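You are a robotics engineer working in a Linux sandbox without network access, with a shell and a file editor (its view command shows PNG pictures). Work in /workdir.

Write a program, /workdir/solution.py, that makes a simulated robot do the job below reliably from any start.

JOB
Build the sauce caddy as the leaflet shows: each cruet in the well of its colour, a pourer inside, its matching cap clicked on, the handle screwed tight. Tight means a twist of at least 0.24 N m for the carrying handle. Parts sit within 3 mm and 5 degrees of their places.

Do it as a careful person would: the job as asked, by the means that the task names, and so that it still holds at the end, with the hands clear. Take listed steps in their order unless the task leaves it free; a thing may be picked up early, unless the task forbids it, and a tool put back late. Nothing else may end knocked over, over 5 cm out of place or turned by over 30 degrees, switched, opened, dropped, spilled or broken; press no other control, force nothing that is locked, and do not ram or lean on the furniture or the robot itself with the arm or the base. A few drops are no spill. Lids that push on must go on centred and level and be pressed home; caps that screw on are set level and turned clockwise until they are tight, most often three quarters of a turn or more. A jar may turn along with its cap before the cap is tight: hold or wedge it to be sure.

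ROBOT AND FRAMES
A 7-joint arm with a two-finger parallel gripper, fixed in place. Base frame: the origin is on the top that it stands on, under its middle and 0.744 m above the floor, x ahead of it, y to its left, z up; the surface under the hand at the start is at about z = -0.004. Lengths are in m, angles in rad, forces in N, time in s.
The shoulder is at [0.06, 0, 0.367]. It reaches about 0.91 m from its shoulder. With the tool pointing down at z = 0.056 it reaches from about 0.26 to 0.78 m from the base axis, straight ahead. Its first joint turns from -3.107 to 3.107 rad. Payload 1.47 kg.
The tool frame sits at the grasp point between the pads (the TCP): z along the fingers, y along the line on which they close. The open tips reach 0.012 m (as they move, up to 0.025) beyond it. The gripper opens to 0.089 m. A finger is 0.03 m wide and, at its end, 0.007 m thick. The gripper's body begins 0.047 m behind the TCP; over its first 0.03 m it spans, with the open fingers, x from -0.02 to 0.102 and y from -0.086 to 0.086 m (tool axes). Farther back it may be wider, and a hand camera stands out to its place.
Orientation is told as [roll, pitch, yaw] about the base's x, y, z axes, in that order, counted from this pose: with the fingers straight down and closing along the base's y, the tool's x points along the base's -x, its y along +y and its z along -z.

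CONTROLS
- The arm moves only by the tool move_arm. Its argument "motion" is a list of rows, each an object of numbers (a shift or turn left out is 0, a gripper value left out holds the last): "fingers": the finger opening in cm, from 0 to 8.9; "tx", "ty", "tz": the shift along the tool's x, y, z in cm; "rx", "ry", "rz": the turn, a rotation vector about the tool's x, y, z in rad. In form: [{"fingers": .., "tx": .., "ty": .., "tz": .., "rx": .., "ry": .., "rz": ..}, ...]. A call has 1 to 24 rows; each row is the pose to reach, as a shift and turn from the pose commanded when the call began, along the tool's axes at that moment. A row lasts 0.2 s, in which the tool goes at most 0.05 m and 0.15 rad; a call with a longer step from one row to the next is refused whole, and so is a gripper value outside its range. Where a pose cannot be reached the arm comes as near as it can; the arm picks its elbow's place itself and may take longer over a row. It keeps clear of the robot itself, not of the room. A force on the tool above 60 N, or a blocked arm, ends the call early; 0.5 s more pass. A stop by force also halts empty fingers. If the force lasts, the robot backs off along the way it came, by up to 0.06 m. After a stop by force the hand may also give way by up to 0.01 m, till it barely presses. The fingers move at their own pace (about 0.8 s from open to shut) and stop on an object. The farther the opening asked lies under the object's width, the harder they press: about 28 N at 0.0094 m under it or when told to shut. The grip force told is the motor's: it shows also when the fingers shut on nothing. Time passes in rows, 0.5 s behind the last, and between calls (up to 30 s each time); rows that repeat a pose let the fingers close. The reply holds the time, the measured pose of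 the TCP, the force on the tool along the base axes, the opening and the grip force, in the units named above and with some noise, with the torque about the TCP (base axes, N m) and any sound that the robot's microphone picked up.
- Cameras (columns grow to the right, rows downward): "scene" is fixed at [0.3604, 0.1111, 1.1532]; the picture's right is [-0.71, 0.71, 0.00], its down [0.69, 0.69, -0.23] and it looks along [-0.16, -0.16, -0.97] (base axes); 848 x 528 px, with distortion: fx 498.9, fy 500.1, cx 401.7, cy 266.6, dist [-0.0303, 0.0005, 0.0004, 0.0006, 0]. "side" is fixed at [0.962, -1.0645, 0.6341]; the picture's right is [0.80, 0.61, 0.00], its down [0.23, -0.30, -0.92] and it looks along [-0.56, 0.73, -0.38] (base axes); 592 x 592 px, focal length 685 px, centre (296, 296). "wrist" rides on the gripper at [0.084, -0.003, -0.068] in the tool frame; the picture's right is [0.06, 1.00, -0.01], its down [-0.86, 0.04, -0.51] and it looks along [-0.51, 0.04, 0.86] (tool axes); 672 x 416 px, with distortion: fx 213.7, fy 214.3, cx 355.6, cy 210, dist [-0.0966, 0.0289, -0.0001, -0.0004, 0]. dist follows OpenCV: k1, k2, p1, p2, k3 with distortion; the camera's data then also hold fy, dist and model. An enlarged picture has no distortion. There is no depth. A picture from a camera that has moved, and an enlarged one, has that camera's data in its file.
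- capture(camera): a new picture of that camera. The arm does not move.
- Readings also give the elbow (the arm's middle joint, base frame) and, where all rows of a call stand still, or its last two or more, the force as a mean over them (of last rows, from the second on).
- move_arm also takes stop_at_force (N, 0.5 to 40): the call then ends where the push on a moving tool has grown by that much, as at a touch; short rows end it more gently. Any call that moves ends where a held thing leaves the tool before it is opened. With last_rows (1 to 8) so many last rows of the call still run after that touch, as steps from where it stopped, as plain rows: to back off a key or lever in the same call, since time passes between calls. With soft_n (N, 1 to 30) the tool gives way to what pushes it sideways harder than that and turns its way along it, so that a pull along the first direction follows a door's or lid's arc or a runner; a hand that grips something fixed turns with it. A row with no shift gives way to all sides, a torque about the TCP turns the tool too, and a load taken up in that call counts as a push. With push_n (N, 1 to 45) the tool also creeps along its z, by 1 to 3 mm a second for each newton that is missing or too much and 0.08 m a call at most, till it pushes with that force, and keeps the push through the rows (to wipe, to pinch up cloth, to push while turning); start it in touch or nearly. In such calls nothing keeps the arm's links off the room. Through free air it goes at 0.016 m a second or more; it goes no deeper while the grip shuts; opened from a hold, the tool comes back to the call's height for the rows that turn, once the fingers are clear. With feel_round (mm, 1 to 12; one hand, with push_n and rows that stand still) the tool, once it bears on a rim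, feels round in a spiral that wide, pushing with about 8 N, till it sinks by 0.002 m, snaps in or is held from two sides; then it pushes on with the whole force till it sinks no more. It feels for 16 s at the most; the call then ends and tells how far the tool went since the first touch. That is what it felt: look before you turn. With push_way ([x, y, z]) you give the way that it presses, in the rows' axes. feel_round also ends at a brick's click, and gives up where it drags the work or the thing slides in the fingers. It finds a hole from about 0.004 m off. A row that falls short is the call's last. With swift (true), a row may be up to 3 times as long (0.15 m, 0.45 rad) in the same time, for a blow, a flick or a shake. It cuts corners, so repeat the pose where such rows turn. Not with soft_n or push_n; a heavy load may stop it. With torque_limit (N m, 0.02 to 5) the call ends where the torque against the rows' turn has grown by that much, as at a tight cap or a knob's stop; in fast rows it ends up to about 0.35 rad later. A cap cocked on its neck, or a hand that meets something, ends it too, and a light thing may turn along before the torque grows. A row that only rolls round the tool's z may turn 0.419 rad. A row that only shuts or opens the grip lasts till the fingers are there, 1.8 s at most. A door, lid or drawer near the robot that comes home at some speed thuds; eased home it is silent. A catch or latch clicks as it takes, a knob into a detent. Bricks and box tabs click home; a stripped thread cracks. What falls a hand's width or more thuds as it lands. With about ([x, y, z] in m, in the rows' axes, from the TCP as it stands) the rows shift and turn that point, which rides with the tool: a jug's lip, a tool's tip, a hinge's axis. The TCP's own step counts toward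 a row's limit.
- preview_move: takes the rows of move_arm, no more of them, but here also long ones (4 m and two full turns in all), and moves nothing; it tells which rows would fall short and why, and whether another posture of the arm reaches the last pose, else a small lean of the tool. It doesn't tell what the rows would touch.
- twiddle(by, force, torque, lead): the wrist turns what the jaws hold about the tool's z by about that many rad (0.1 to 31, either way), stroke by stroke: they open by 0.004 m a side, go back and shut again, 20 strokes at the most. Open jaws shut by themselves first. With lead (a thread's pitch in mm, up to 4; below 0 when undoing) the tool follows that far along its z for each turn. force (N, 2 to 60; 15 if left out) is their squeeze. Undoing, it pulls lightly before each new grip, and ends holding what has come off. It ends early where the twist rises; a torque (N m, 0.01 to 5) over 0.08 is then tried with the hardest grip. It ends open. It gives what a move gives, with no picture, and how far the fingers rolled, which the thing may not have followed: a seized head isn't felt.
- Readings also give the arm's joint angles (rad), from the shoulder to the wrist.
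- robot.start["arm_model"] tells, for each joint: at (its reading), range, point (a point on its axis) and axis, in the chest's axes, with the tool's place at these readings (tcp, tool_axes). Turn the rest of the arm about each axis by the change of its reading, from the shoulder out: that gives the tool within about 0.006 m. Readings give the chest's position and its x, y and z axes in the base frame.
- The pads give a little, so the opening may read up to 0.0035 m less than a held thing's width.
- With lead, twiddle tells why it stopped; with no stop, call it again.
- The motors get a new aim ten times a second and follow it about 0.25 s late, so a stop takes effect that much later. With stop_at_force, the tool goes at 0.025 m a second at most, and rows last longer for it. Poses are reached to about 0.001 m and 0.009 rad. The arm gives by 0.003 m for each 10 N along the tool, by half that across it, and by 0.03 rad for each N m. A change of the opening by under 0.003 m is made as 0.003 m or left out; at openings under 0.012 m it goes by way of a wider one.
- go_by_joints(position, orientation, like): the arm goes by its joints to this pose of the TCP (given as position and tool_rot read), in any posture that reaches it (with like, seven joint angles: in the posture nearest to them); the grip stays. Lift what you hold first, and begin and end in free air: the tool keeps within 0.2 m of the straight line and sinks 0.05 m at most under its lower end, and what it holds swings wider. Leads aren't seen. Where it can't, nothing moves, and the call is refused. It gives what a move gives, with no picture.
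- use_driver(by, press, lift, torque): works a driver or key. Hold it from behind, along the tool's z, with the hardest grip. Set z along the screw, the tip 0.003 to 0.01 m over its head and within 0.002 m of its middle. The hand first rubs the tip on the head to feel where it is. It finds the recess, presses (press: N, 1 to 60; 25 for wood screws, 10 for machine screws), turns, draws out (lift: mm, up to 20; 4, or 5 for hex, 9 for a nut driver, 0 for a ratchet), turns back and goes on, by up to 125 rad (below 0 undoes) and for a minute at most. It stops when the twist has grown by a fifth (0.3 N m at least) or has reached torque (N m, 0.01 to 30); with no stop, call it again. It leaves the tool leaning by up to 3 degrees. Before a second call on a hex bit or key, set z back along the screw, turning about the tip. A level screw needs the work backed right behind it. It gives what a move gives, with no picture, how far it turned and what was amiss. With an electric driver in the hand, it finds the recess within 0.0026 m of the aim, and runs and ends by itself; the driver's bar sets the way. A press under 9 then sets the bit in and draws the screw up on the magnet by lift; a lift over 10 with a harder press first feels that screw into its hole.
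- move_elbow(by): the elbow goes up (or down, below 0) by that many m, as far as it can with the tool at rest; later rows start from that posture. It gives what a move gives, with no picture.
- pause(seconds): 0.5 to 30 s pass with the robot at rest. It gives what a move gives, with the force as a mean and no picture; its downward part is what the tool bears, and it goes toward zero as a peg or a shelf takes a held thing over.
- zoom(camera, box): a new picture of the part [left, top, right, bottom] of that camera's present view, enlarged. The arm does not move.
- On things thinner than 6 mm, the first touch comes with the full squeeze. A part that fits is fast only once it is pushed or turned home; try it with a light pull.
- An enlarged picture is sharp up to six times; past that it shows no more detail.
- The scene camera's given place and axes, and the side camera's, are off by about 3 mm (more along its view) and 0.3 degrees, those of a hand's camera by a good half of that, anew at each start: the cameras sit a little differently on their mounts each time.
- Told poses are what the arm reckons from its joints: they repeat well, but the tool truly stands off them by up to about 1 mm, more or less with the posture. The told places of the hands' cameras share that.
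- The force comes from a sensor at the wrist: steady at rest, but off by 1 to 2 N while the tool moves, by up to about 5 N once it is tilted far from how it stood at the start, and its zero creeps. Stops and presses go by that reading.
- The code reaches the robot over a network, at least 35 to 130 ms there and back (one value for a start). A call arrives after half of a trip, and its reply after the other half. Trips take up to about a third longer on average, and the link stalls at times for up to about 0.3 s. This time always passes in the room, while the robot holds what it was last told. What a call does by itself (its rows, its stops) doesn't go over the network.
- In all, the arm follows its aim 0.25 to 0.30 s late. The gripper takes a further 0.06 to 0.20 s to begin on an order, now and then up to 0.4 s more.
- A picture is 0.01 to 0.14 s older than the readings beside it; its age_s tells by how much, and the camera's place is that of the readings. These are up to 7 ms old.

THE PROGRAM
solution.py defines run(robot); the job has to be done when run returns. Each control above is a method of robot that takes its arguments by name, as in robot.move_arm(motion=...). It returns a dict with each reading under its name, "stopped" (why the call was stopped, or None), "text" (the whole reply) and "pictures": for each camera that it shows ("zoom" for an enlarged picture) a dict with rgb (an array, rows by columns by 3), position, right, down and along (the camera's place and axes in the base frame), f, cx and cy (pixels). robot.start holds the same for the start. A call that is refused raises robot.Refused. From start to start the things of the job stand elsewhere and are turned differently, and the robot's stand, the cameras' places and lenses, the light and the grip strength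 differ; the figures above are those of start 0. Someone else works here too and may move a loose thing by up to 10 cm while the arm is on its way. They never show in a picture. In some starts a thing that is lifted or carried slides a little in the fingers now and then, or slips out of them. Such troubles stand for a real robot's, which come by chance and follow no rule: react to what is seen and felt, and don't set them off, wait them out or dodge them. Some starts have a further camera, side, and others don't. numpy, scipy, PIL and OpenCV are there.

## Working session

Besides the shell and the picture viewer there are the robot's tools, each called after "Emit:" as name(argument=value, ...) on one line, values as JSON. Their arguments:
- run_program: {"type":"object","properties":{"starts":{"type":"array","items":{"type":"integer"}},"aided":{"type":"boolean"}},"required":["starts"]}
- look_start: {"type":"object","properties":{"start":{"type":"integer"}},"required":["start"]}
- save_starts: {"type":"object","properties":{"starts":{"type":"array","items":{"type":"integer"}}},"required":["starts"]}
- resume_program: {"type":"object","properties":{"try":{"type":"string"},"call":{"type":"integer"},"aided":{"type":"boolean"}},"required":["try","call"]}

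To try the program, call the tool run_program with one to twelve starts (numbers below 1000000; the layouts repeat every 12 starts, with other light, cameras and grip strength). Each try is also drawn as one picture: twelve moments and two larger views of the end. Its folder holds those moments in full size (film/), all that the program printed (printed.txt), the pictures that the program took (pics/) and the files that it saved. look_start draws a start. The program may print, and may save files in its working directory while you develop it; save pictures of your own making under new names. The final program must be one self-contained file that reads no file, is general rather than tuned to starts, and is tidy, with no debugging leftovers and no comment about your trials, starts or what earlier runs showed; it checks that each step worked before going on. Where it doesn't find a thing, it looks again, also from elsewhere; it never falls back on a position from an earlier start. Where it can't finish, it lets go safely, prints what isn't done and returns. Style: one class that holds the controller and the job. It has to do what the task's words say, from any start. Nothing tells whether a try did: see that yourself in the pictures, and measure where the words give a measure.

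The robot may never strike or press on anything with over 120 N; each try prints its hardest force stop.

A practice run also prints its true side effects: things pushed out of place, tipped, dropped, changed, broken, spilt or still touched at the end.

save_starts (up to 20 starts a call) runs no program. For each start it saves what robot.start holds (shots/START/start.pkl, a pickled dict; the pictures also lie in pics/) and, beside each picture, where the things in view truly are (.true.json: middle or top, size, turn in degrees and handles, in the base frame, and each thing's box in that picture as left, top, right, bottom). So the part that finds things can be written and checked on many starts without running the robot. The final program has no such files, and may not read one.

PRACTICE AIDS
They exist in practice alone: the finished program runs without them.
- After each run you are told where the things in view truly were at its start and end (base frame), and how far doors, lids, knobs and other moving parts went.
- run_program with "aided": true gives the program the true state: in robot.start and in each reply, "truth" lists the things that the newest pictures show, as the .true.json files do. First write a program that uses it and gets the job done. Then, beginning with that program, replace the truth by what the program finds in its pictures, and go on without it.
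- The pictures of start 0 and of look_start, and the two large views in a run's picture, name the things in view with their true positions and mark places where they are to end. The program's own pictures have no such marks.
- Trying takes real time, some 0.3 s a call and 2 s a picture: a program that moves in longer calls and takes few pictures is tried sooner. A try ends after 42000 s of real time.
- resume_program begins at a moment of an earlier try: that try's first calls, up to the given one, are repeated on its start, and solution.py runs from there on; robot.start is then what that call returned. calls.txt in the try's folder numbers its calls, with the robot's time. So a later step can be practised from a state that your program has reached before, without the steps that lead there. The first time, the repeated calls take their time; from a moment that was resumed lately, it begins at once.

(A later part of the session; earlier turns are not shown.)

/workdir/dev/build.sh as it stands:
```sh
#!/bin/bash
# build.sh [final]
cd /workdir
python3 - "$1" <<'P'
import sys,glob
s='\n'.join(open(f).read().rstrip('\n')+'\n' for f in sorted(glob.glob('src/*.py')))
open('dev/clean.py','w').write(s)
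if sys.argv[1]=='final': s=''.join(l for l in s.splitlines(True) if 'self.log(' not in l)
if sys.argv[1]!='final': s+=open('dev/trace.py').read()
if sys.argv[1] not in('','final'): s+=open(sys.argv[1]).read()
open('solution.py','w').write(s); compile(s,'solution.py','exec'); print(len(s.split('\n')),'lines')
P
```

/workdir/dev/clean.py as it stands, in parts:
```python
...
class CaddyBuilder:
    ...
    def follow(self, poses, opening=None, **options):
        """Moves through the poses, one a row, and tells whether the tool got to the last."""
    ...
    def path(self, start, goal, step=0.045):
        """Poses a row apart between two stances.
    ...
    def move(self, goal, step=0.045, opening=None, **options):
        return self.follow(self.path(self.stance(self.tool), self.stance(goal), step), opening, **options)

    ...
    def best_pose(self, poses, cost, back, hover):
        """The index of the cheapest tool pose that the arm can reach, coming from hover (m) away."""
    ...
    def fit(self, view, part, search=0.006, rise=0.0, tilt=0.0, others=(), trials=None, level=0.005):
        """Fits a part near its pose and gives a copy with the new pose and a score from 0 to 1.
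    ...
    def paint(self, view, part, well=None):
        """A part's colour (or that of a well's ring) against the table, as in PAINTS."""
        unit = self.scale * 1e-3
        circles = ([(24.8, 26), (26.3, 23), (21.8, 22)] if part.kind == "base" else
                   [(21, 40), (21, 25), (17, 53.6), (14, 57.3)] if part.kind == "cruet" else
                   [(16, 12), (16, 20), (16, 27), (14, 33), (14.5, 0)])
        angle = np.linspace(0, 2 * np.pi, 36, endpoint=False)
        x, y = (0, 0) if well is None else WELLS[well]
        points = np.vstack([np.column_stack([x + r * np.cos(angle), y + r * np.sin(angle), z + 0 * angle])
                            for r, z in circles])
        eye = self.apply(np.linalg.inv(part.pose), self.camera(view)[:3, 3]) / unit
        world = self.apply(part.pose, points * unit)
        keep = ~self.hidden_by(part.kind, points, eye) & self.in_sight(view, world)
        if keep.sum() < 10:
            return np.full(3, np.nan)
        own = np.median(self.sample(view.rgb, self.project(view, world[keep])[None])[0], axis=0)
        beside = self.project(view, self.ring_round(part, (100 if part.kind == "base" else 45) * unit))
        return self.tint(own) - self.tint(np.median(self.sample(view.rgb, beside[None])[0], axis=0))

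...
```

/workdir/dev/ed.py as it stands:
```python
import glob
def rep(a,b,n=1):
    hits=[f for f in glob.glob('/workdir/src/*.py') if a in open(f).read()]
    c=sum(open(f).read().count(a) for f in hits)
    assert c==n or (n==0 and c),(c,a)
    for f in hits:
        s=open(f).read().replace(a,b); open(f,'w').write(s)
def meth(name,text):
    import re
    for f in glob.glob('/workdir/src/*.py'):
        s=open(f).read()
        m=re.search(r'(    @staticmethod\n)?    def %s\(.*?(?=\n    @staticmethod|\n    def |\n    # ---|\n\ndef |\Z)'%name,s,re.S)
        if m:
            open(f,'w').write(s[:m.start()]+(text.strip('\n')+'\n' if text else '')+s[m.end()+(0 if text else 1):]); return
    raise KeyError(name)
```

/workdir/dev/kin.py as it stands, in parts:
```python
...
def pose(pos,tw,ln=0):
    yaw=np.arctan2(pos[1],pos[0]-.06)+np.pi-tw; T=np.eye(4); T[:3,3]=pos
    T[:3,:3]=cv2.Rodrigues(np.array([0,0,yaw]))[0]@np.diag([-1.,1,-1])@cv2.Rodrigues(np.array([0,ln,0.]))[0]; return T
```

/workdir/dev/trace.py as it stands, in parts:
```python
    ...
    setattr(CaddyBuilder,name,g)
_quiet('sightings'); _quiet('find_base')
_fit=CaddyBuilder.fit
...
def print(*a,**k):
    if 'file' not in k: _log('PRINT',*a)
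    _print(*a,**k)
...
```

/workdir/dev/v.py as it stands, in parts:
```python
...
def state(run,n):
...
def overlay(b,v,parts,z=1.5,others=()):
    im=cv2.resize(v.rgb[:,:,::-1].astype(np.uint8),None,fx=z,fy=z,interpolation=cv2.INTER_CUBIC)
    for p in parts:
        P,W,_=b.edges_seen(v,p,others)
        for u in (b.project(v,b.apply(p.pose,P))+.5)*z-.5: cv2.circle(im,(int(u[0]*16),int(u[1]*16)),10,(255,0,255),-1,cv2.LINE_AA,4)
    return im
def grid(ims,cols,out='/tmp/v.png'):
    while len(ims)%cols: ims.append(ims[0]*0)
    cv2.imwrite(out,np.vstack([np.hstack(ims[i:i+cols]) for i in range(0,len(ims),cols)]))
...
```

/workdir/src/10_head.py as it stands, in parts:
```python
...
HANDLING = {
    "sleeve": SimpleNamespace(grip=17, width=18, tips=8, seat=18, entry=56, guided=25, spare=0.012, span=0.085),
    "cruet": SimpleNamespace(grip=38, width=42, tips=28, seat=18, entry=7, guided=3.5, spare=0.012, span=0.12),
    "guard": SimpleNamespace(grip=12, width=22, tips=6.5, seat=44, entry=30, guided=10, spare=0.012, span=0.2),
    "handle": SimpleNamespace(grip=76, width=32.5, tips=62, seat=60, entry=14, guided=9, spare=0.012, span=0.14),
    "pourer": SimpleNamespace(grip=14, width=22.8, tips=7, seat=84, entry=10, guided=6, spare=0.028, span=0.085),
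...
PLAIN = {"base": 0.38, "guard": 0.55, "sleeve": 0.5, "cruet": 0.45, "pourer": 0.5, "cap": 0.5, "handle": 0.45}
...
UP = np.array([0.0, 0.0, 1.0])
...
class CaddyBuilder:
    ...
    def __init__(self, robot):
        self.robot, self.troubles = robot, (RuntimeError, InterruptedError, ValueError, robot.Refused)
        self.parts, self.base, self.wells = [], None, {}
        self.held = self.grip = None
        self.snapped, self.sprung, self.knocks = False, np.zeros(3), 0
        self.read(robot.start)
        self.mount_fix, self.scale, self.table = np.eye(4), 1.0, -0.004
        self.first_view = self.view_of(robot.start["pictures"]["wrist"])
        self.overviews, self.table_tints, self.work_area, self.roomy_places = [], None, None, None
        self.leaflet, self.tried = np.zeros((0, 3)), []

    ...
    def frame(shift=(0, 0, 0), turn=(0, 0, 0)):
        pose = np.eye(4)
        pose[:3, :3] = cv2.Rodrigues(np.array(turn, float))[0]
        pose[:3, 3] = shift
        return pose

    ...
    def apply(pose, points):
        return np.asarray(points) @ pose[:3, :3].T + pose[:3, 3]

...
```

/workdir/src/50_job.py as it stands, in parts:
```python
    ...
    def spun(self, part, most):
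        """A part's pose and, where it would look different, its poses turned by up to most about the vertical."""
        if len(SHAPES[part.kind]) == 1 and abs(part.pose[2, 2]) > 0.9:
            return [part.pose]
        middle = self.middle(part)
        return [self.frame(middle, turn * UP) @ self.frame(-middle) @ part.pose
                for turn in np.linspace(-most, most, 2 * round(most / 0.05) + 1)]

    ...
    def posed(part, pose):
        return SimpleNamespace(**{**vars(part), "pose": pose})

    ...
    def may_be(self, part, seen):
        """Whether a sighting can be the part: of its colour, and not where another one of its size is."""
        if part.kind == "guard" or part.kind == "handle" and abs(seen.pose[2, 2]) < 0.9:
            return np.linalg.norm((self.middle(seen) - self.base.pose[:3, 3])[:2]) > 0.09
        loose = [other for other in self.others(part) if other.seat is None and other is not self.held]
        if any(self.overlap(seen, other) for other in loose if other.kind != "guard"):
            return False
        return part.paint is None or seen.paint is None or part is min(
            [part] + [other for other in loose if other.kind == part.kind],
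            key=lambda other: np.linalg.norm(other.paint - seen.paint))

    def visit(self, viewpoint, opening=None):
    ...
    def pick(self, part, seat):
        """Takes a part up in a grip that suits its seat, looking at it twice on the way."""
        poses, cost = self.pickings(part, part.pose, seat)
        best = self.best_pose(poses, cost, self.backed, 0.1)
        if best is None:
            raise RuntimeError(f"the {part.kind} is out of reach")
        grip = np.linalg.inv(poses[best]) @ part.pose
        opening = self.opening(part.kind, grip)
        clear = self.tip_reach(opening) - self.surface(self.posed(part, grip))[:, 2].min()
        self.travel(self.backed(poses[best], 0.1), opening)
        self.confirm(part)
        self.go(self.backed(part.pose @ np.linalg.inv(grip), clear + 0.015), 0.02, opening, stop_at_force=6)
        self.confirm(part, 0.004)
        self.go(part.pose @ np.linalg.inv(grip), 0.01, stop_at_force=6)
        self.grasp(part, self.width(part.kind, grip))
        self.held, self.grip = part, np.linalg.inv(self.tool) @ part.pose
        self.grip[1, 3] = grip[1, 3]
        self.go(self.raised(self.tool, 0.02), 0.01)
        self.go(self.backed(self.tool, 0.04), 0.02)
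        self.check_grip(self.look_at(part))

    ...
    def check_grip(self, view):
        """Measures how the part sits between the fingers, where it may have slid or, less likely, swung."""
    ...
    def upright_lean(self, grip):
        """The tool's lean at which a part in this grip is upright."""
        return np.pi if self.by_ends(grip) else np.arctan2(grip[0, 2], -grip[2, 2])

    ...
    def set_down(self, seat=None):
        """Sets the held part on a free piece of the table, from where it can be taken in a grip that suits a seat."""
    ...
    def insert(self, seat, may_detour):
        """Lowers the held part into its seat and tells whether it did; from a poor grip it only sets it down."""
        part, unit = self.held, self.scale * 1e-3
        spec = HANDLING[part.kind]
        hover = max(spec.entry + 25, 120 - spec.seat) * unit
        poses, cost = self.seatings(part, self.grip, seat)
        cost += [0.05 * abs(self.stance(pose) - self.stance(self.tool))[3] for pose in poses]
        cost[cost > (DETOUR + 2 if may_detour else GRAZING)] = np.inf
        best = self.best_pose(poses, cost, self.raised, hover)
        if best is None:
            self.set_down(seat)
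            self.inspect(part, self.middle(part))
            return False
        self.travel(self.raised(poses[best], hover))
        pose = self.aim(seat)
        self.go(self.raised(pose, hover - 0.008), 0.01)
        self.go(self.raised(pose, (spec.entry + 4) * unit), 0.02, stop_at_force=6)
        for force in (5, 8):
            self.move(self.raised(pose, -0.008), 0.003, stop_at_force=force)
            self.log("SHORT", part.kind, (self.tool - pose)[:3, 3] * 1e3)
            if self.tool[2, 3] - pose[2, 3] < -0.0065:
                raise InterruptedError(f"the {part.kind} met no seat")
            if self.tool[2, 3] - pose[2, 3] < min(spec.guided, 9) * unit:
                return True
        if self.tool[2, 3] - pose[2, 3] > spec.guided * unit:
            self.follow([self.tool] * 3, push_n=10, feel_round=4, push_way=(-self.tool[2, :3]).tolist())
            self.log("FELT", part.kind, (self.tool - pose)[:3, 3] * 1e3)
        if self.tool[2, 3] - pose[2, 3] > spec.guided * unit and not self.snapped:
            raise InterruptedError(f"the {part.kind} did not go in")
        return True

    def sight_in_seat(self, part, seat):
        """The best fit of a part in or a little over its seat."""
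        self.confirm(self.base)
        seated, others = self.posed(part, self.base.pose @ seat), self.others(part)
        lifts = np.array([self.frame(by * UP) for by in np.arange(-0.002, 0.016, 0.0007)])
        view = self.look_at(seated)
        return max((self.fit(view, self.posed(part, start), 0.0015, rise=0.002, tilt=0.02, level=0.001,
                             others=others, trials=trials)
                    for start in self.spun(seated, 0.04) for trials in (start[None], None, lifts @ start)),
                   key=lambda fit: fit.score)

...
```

View /tmp/v.png

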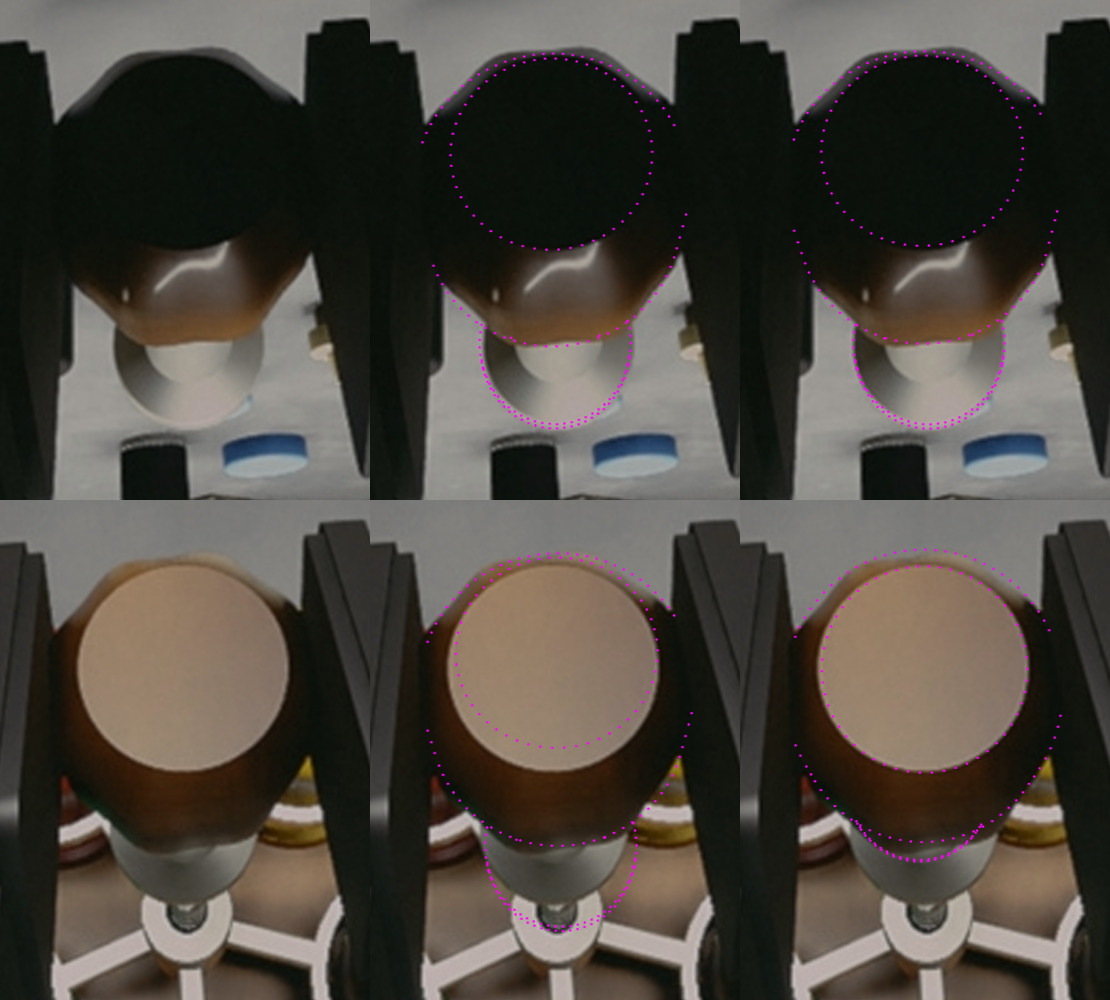

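```bash
cd /workdir && python3 - <<'E'
import sys; sys.path.insert(0,'dev')
from ed import *
meth('check_grip','''    def check_grip(self, view):
        """Measures how the part sits between the fingers, where it may have slid or, less likely, swung."""
        part, fits = self.held, []
        pad = self.apply(part.pose, HANDLING[part.kind].grip * self.scale * 1e-3 * UP)
        slides = np.array([self.frame(by * part.pose[:3, 2]) for by in np.arange(-0.016, 0.012, 0.0005)])
        tilt = 0.03 if part.kind in ("handle", "guard", "cruet") else 0.002
        for start in self.spun(part, 0.3 * (part.kind == "guard")):
            seen = self.fit(view, self.posed(part, start), 0.002, 0.002, tilt, trials=start[None], level=0.0005)
            fits.append((seen.score + 0.02, seen))
        for start, swing in itertools.product((part.pose, max(fits, key=lambda entry: entry[0])[1].pose),
                                              np.arange(-0.3, 0.31, 0.03)):
            swung = self.frame(pad, swing * self.tool[:3, 1]) @ self.frame(-pad) @ start
            seen = self.fit(view, self.posed(part, swung), 0.002, 0.002, tilt, trials=slides @ swung, level=0.0005)
            fits.append((seen.score - min(0.15, abs(swing) * 0.02 / tilt), seen))
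        seen = max(fits, key=lambda entry: entry[0])[1]
        self.log("GRIP", part.kind, seen.score, (seen.pose - part.pose)[:3, 3] * 1e3, self.upright_lean(np.linalg.inv(self.tool) @ seen.pose) - self.upright_lean(self.grip))
        if seen.score > PLAIN[part.kind] - 0.08:
            part.pose, self.grip = seen.pose, np.linalg.inv(self.tool) @ seen.pose
''')
E
sed -i "s/_quiet('sightings'); _quiet('find_base')/_quiet('sightings'); _quiet('find_base'); _quiet('check_grip'); _quiet('best_fit'); _quiet('review')/" dev/trace.py
dev/build.sh
cat > /tmp/t8.py <<'E'
import sys,time; sys.path.insert(0,'dev')
from v import *
ims=[]
for run,n in (('029_7208',75),('024_161',83),('025_173',87),('025_174',166),('026_181',179),('026_182',147),('029_31401',26),('027_7211',115),('029_31402',50),('025_170',158),('029_7208',157),('029_7208',66),('029_7208',68)):
    b,v=state(run,n); part=b.held; b.log=lambda *a:print(run,n,*a,end=' '); t=time.time()
    b.check_grip(v); print('%.1fs'%(time.time()-t))
    if part.kind=='handle': ims.append(overlay(b,v,[part],2.5)[230:730,660:1030])
grid(ims,4)
E
python3 /tmp/t8.py
```

```text
1705 lines
029_7208 75 GRIP handle 0.6957469524066806 [3.189 2.296 1.532] -0.07284291316097935 0.5s
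024_161 83 GRIP handle 0.7207670330423819 [2.33  1.878 0.505] -0.043989421119706495 0.5s
025_173 87 GRIP handle 0.6958994759060801 [-0.788  0.372  0.252] -0.002630390284388051 0.5s
025_174 166 GRIP cap 0.6379817628143452 [ 0.603 -0.515  3.405] 0.00020480786501906809 0.5s
026_181 179 GRIP cap 0.495602349890552 [-0.433 -0.726  2.906] 0.0001292148588366293 0.5s
026_182 147 GRIP cap 0.6146709339422516 [ 0.246 -0.043  3.68 ] -0.0002450964315368065 0.5s
029_31401 26 GRIP sleeve 0.8773583388898009 [ 0.066 -1.123 -4.919] 0.00018692524571550795 0.4s
027_7211 115 GRIP handle 0.7435744032864748 [-0.334  1.544  2.275] -0.012120040901593798 0.5s
029_31402 50 GRIP cruet 0.6813396823459343 [-0.459  0.262 -9.541] 0.003201735179577784 0.6s
025_170 158 GRIP cap 0.6260597410871173 [-0.086  0.352 -8.627] 0.0006245145167427316 0.5s
029_7208 157 GRIP cap 0.5732248627562297 [-0.594 -0.498 -0.807] -0.00027540552542843454 0.5s
029_7208 66 GRIP guard 0.8448482111386755 [ 0.354  0.437 -0.268] 0.002225360745278556 0.9s
029_7208 68 GRIP guard 0.8420880058162505 [ 0.498  0.145 -0.225] -0.0036928210412997516 0.9s
```

View /tmp/v.png

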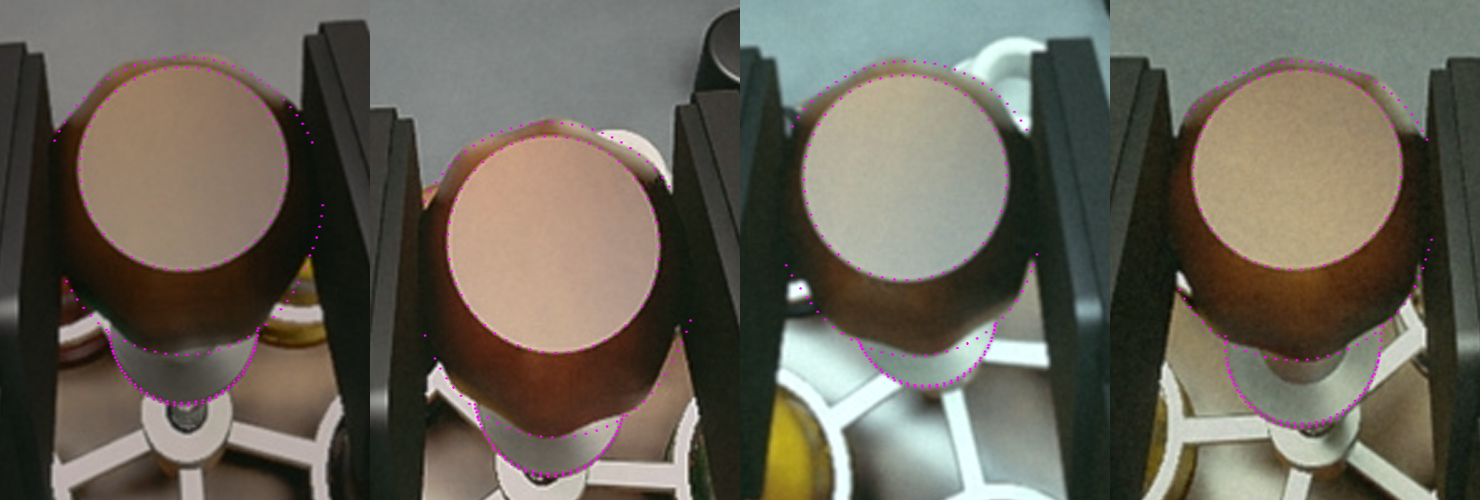

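```bash
cd /workdir && python3 - <<'E'
import sys; sys.path.insert(0,'dev')
from ed import *
meth('check_grip','''    def check_grip(self, view):
        """Measures how the part sits between the fingers, where it may have slid or, less likely, swung."""
        part = self.held
        pad = self.apply(part.pose, HANDLING[part.kind].grip * self.scale * 1e-3 * UP)
        slides = np.array([self.frame(by * part.pose[:3, 2]) for by in np.arange(-0.016, 0.012, 0.0005)])
        tilt = 0.03 if part.kind in ("handle", "guard", "cruet") else 0.002

        def fit(pose, shifts=slides):
            return self.fit(view, self.posed(part, pose), 0.002, 0.002, tilt, trials=shifts @ pose, level=0.0005)

        start = max(self.spun(part, 0.3 * (part.kind == "guard")), key=lambda pose: fit(pose).score)
        swings = np.arange(-0.3, 0.31, 0.03)
        fits = [fit(self.frame(pad, swing * self.tool[:3, 1]) @ self.frame(-pad) @ start) for swing in swings]
        fits.append(fit(start, np.eye(4)[None]))
        handicaps = np.r_[np.minimum(0.15, 0.02 * abs(swings) / tilt), -0.02]
        seen = fits[np.argmax([other.score for other in fits] - handicaps)]
        self.log("GRIP", view, part.kind, seen.score, (seen.pose - part.pose)[:3, 3] * 1e3, self.upright_lean(np.linalg.inv(self.tool) @ seen.pose) - self.upright_lean(self.grip))
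        if seen.score > PLAIN[part.kind] - 0.08:
            part.pose, self.grip = seen.pose, np.linalg.inv(self.tool) @ seen.pose
''')
rep('''        return part.paint is None or seen.paint is None or part is min(
            [part] + [other for other in loose if other.kind == part.kind],
            key=lambda other: np.linalg.norm(other.paint - seen.paint))
''','''        return part.paint is None or seen.paint is None or part is min(
            [part] + [other for other in self.parts if other.kind == part.kind and other.seat is None],
            key=lambda other: np.linalg.norm((other.paint - seen.paint) * [1, 1, 0.4]) * (0.5 if other.lost else 1))
''')
rep("[(16, 12), (16, 20), (16, 27), (14, 33), (14.5, 0)]","[(16, 12), (16, 20), (16, 27), (14, 33)]")
rep("self.snapped, self.sprung, self.knocks = False, np.zeros(3), 0","self.snapped, self.sprung, self.knocks, self.offers = False, np.zeros(3), 0, 0")
rep("""        self.held, self.grip = part, np.linalg.inv(self.tool) @ part.pose
""","""        self.held, self.grip, self.offers = part, np.linalg.inv(self.tool) @ part.pose, 0
""")
rep("""        best = self.best_pose(poses, cost, self.raised, hover)
        if best is None:
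            self.set_down(seat)""","""        best = self.best_pose(poses, cost, self.raised, hover) if self.offers < 3 else None
        if best is None:
            self.set_down(seat)""")
rep("""        for force in (5, 8):
            self.move(""","""        self.offers += 1
        for force in (5, 8):
            self.move(""")
rep("""            self.follow([self.tool] * 3, push_n=10, feel_round=4, push_way=(-self.tool[2, :3]).tolist())
""","""            self.feel_in(pose, part.kind in ("cap", "pourer"))
""")
rep('''    def sight_in_seat(''','''    def feel_in(self, pose, on_cruet):
        """Feels round for the way in; a cruet leans along with that, so it is stood straight again."""
        self.follow([self.tool] * 3, push_n=10, feel_round=2 if on_cruet else 4, push_way=(-self.tool[2, :3]).tolist())
        back = (pose - self.tool)[:3, 3] * [1, 1, 0]
        if on_cruet and np.linalg.norm(back) > 0.0022:
            self.follow([self.frame(share * back) @ self.tool for share in (0.3, 0.6, 0.9)])

    def sight_in_seat(''')
E
dev/build.sh
for r in 029_start7201 029_start7206 027_start7204; do grep -B4 "PRINT Trying again: the hand did" runs/$r/log.txt | cut -c1-330; echo; done
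grep -h "SEATED" runs/02[4-9]_*/log.txt | awk '{k=$4; s=$5; n[k]++; a[k]=a[k]" "s} END{for(k in a){print k,n[k],a[k]}}' | while read k n r; do echo $k $n $(echo $r | tr ' ' '\n' | sort -n | head -6); done
```

```text
1714 lines
 393.4 #251   . m7 {'stop_at_force': 12} P[0.489, -0.233, 0.136, -0.552, 0.002] g53.1 F [0.1, 0.1, -0.5] Mz -0.02 q -0.3 0.4 -0.1 2.2 0.1 0.6 -0.6 ;  
 399.4 #252   . m12 {'stop_at_force': 12} P[0.56, -0.413, 0.126, 0.335, -0.316] g53.1 F [-0.4, 0.3, -0.4] Mz -0.04 q -0.7 1.4 -0.2 0.4 0.3 1.7 0.2 ;  
 408.5 #253   . m1 {'stop_at_force': 12} P[0.559, -0.412, 0.125, 0.335, -0.321] g53.1 F [-0.4, 0.2, -0.2] Mz -0.05 q -0.7 1.4 -0.2 0.4 0.3 1.7 0.3 ;  out of reach, approached as far as the arm can: row 1 (row 1: the arm is stretched; short by 0.008 m and 0.035 rad)
 409.3 #254   . m3  P[0.559, -0.412, 0.125, 0.335, -0.32] g53.1 F [-0.3, 0.2, -0.3] Mz -0.05 q -0.7 1.4 -0.2 0.4 0.3 1.7 0.3 ;  
 410.5 #254  PRINT Trying again: the hand did not get where it was sent.

 290.0 #180   > inspect cruet/black@[404.1, 181.7, -8.2] [0.3399, 0.2481, 0.0309]
 290.0 #181    POSE P[0.34, 0.248, 0.171, -2.25, 0.0] cost 5.7594 5.7594
 290.0 #182    . m4 {'stop_at_force': 12} P[0.346, 0.228, 0.181, -2.274, 0.007] g88.7 F [-0.6, -1.3, 0.2] Mz 0.03 q 0.6 -0.1 0.1 2.6 0.0 0.6 -2.3 ; STOP stopped in row 4: the force
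 305.2 #183    . m2  P[0.357, 0.195, 0.198, -2.308, -0.005] g88.7 F [-0.3, -0.3, -0.1] Mz 0.00 q 0.5 -0.2 0.1 2.6 0.0 0.7 -2.3 ;  
 306.2 #183    PRINT Trying again: the hand did not get where it was sent.

 817.9 #552   . m4 {'stop_at_force': 6} P[0.42, -0.34, 0.063, -2.405, 0.002] g50.8 F [-0.3, -0.2, -0.2] Mz 0.01 q -0.8 0.6 0.1 2.1 -0.1 0.4 -2.4 ;  
 821.3 #553   confirm view132 cap 0.81 shown 1.00 d [0.3, -0.4, -0.2] yaw 0.000
 821.3 #554   . m4 {'stop_at_force': 6} P[0.42, -0.341, 0.032, -2.406, -0.002] g50.8 F [-0.5, 0.2, 0.2] Mz 0.01 q -0.8 0.7 0.0 2.1 -0.1 0.4 -2.3 ; STOP stopped in row 4: the force
 823.7 #555   . m3  P[0.42, -0.342, 0.032, -2.406, -0.003] g50.8 F [-0.3, -0.3, 0.3] Mz 0.02 q -0.8 0.7 0.0 2.1 -0.1 0.4 -2.3 ;  
 824.9 #555  PRINT Trying again: the hand did not get where it was sent.

guard 48 0.8125 0.8314 0.8374 0.8386 0.8461 0.8485
cap 219 0.267 0.5818 0.5866 0.5909 0.5968 0.6015
cruet 240 0.5462 0.5618 0.589 0.5979 0.6088 0.6134
pourer 231 0.6202 0.6284 0.6352 0.6392 0.6489 0.6674
handle 94 0.5074 0.5085 0.5506 0.5515 0.5542 0.564
sleeve 48 0.6728 0.6793 0.7109 0.7121 0.7696 0.7722
```

```bash
cd /workdir && grep -A12 "#182 " runs/029_start7206/log.txt | cut -c1-200; grep -E "^ *18[1-3]\b" runs/029_start7206/calls.txt | cut -c1-300; ls runs/029_start7206/film; grep -A8 "#555  PRINT" runs/027_start7204/log.txt | cut -c1-160
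```

```text
 290.0 #182    . m4 {'stop_at_force': 12} P[0.346, 0.228, 0.181, -2.274, 0.007] g88.7 F [-0.6, -1.3, 0.2] Mz 0.03 q 0.6 -0.1 0.1 2.6 0.0 0.6 -2.3 ; STOP stopped in row 4: the force
 305.2 #183    . m2  P[0.357, 0.195, 0.198, -2.308, -0.005] g88.7 F [-0.3, -0.3, -0.1] Mz 0.00 q 0.5 -0.2 0.1 2.6 0.0 0.7 -2.3 ;  
 306.2 #183    PRINT Trying again: the hand did not get where it was sent.
 306.2 #183    > back_off
 306.2 #184     . m2  P[0.357, 0.196, 0.233, -2.307, -0.002] g88.7 F [-0.4, -0.4, -0.1] Mz 0.02 q 0.5 -0.2 0.0 2.6 0.0 0.8 -2.3 ;  
 307.1 #185    POSE P[0.348, 0.208, 0.165, -1.151, 0.3] cost 5.7259 5.7259
 307.1 #186    . m10  P[0.34, 0.078, 0.233, -1.497, -0.003] g88.7 F [-0.4, -0.5, -0.1] Mz 0.02 q 0.2 -0.5 0.1 2.8 0.0 0.8 -1.5 ;  
 309.9 #187    . m7  P[0.349, 0.207, 0.164, -1.149, 0.297] g88.7 F [-0.2, -0.3, -0.2] Mz 0.01 q 0.5 -0.1 0.0 2.7 0.6 0.5 -1.8 ;  
 311.9 #189    POSE P[0.377, 0.229, 0.165, 1.101, -0.3] cost 5.2207 5.2207
 311.9 #190    . m11  P[0.362, 0.218, 0.164, -0.147, -0.002] g88.7 F [-0.1, -0.6, -0.1] Mz 0.02 q 0.4 -0.0 0.2 2.6 0.0 0.6 -0.1 ;  
 315.0 #191    . m13  P[0.377, 0.23, 0.165, 1.108, -0.303] g88.7 F [0.3, 0.0, -0.1] Mz 0.01 q 0.3 0.1 0.2 2.4 0.3 0.8 0.7 ;  
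 318.1 #193    POSE P[0.354, 0.209, 0.165, 1.843, -0.3] cost 3.1318 3.1318
 318.1 #194    . m12  P[0.354, 0.209, 0.165, 1.834, -0.297] g88.7 F [-0.4, -0.2, 0.1] Mz 0.00 q 0.4 -0.0 0.1 2.7 0.6 0.6 1.2 ;  
181 298.7 s preview_move
182 305.2 s move_arm
183 306.2 s move_arm
00_0s.png
01_50s.png
02_76s.png
03_146s.png
04_205s.png
05_258s.png
06_357s.png
07_451s.png
08_630s.png
09_869s.png
10_965s.png
11_1074s.png
 824.9 #555  PRINT Trying again: the hand did not get where it was sent.
 824.9 #555  > back_off
 824.9 #556   . m4  P[0.42, -0.341, 0.102, -2.408, 0.003] g50.8 F [-0.6, -0.3, -0.4] Mz 0.00 q -0.8 0.5 0.1 2.1 -0.1 0.5 -2.4 ;  
 826.3 #556  > pick cap/red@[420.6, -341.6, -9.4] P[-0.049, 0.035, 0.089, -0.314, 3.142]
 826.3 #557   POSE P[0.421, -0.342, 0.03, 0.3, 0.0] cost 6.8548 6.8548
 826.3 #558   . m3  P[0.42, -0.342, 0.182, -2.408, 0.001] g50.8 F [-0.2, 0.0, -0.5] Mz 0.01 q -0.8 0.3 0.1 2.1 -0.0 0.7 -2.4 ;  
 829.8 #559   . m13  P[0.378, -0.324, 0.181, -1.11, -0.002] g50.8 F [-0.5, 0.0, -0.3] Mz 0.01 q -0.7 0.2 -0.1 2.3 0.0 0.7 -1.1 ;  
 833.0 #560   . m14  P[0.421, -0.341, 0.181, 0.3, -0.003] g50.8 F [-0.4, -0.2, -0.3] Mz 0.01 q -0.6 0.3 -0.2 2.1 0.1 0.7 0.2 ;  
 836.4 #561   . m2  P[0.421, -0.342, 0.13, 0.299, -0.002] g50.8 F [0.0, -0.2, -0.3] Mz 0.01 q -0.6 0.4 -0.2 2.1 0.1 0.6 0.2 ;  
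```

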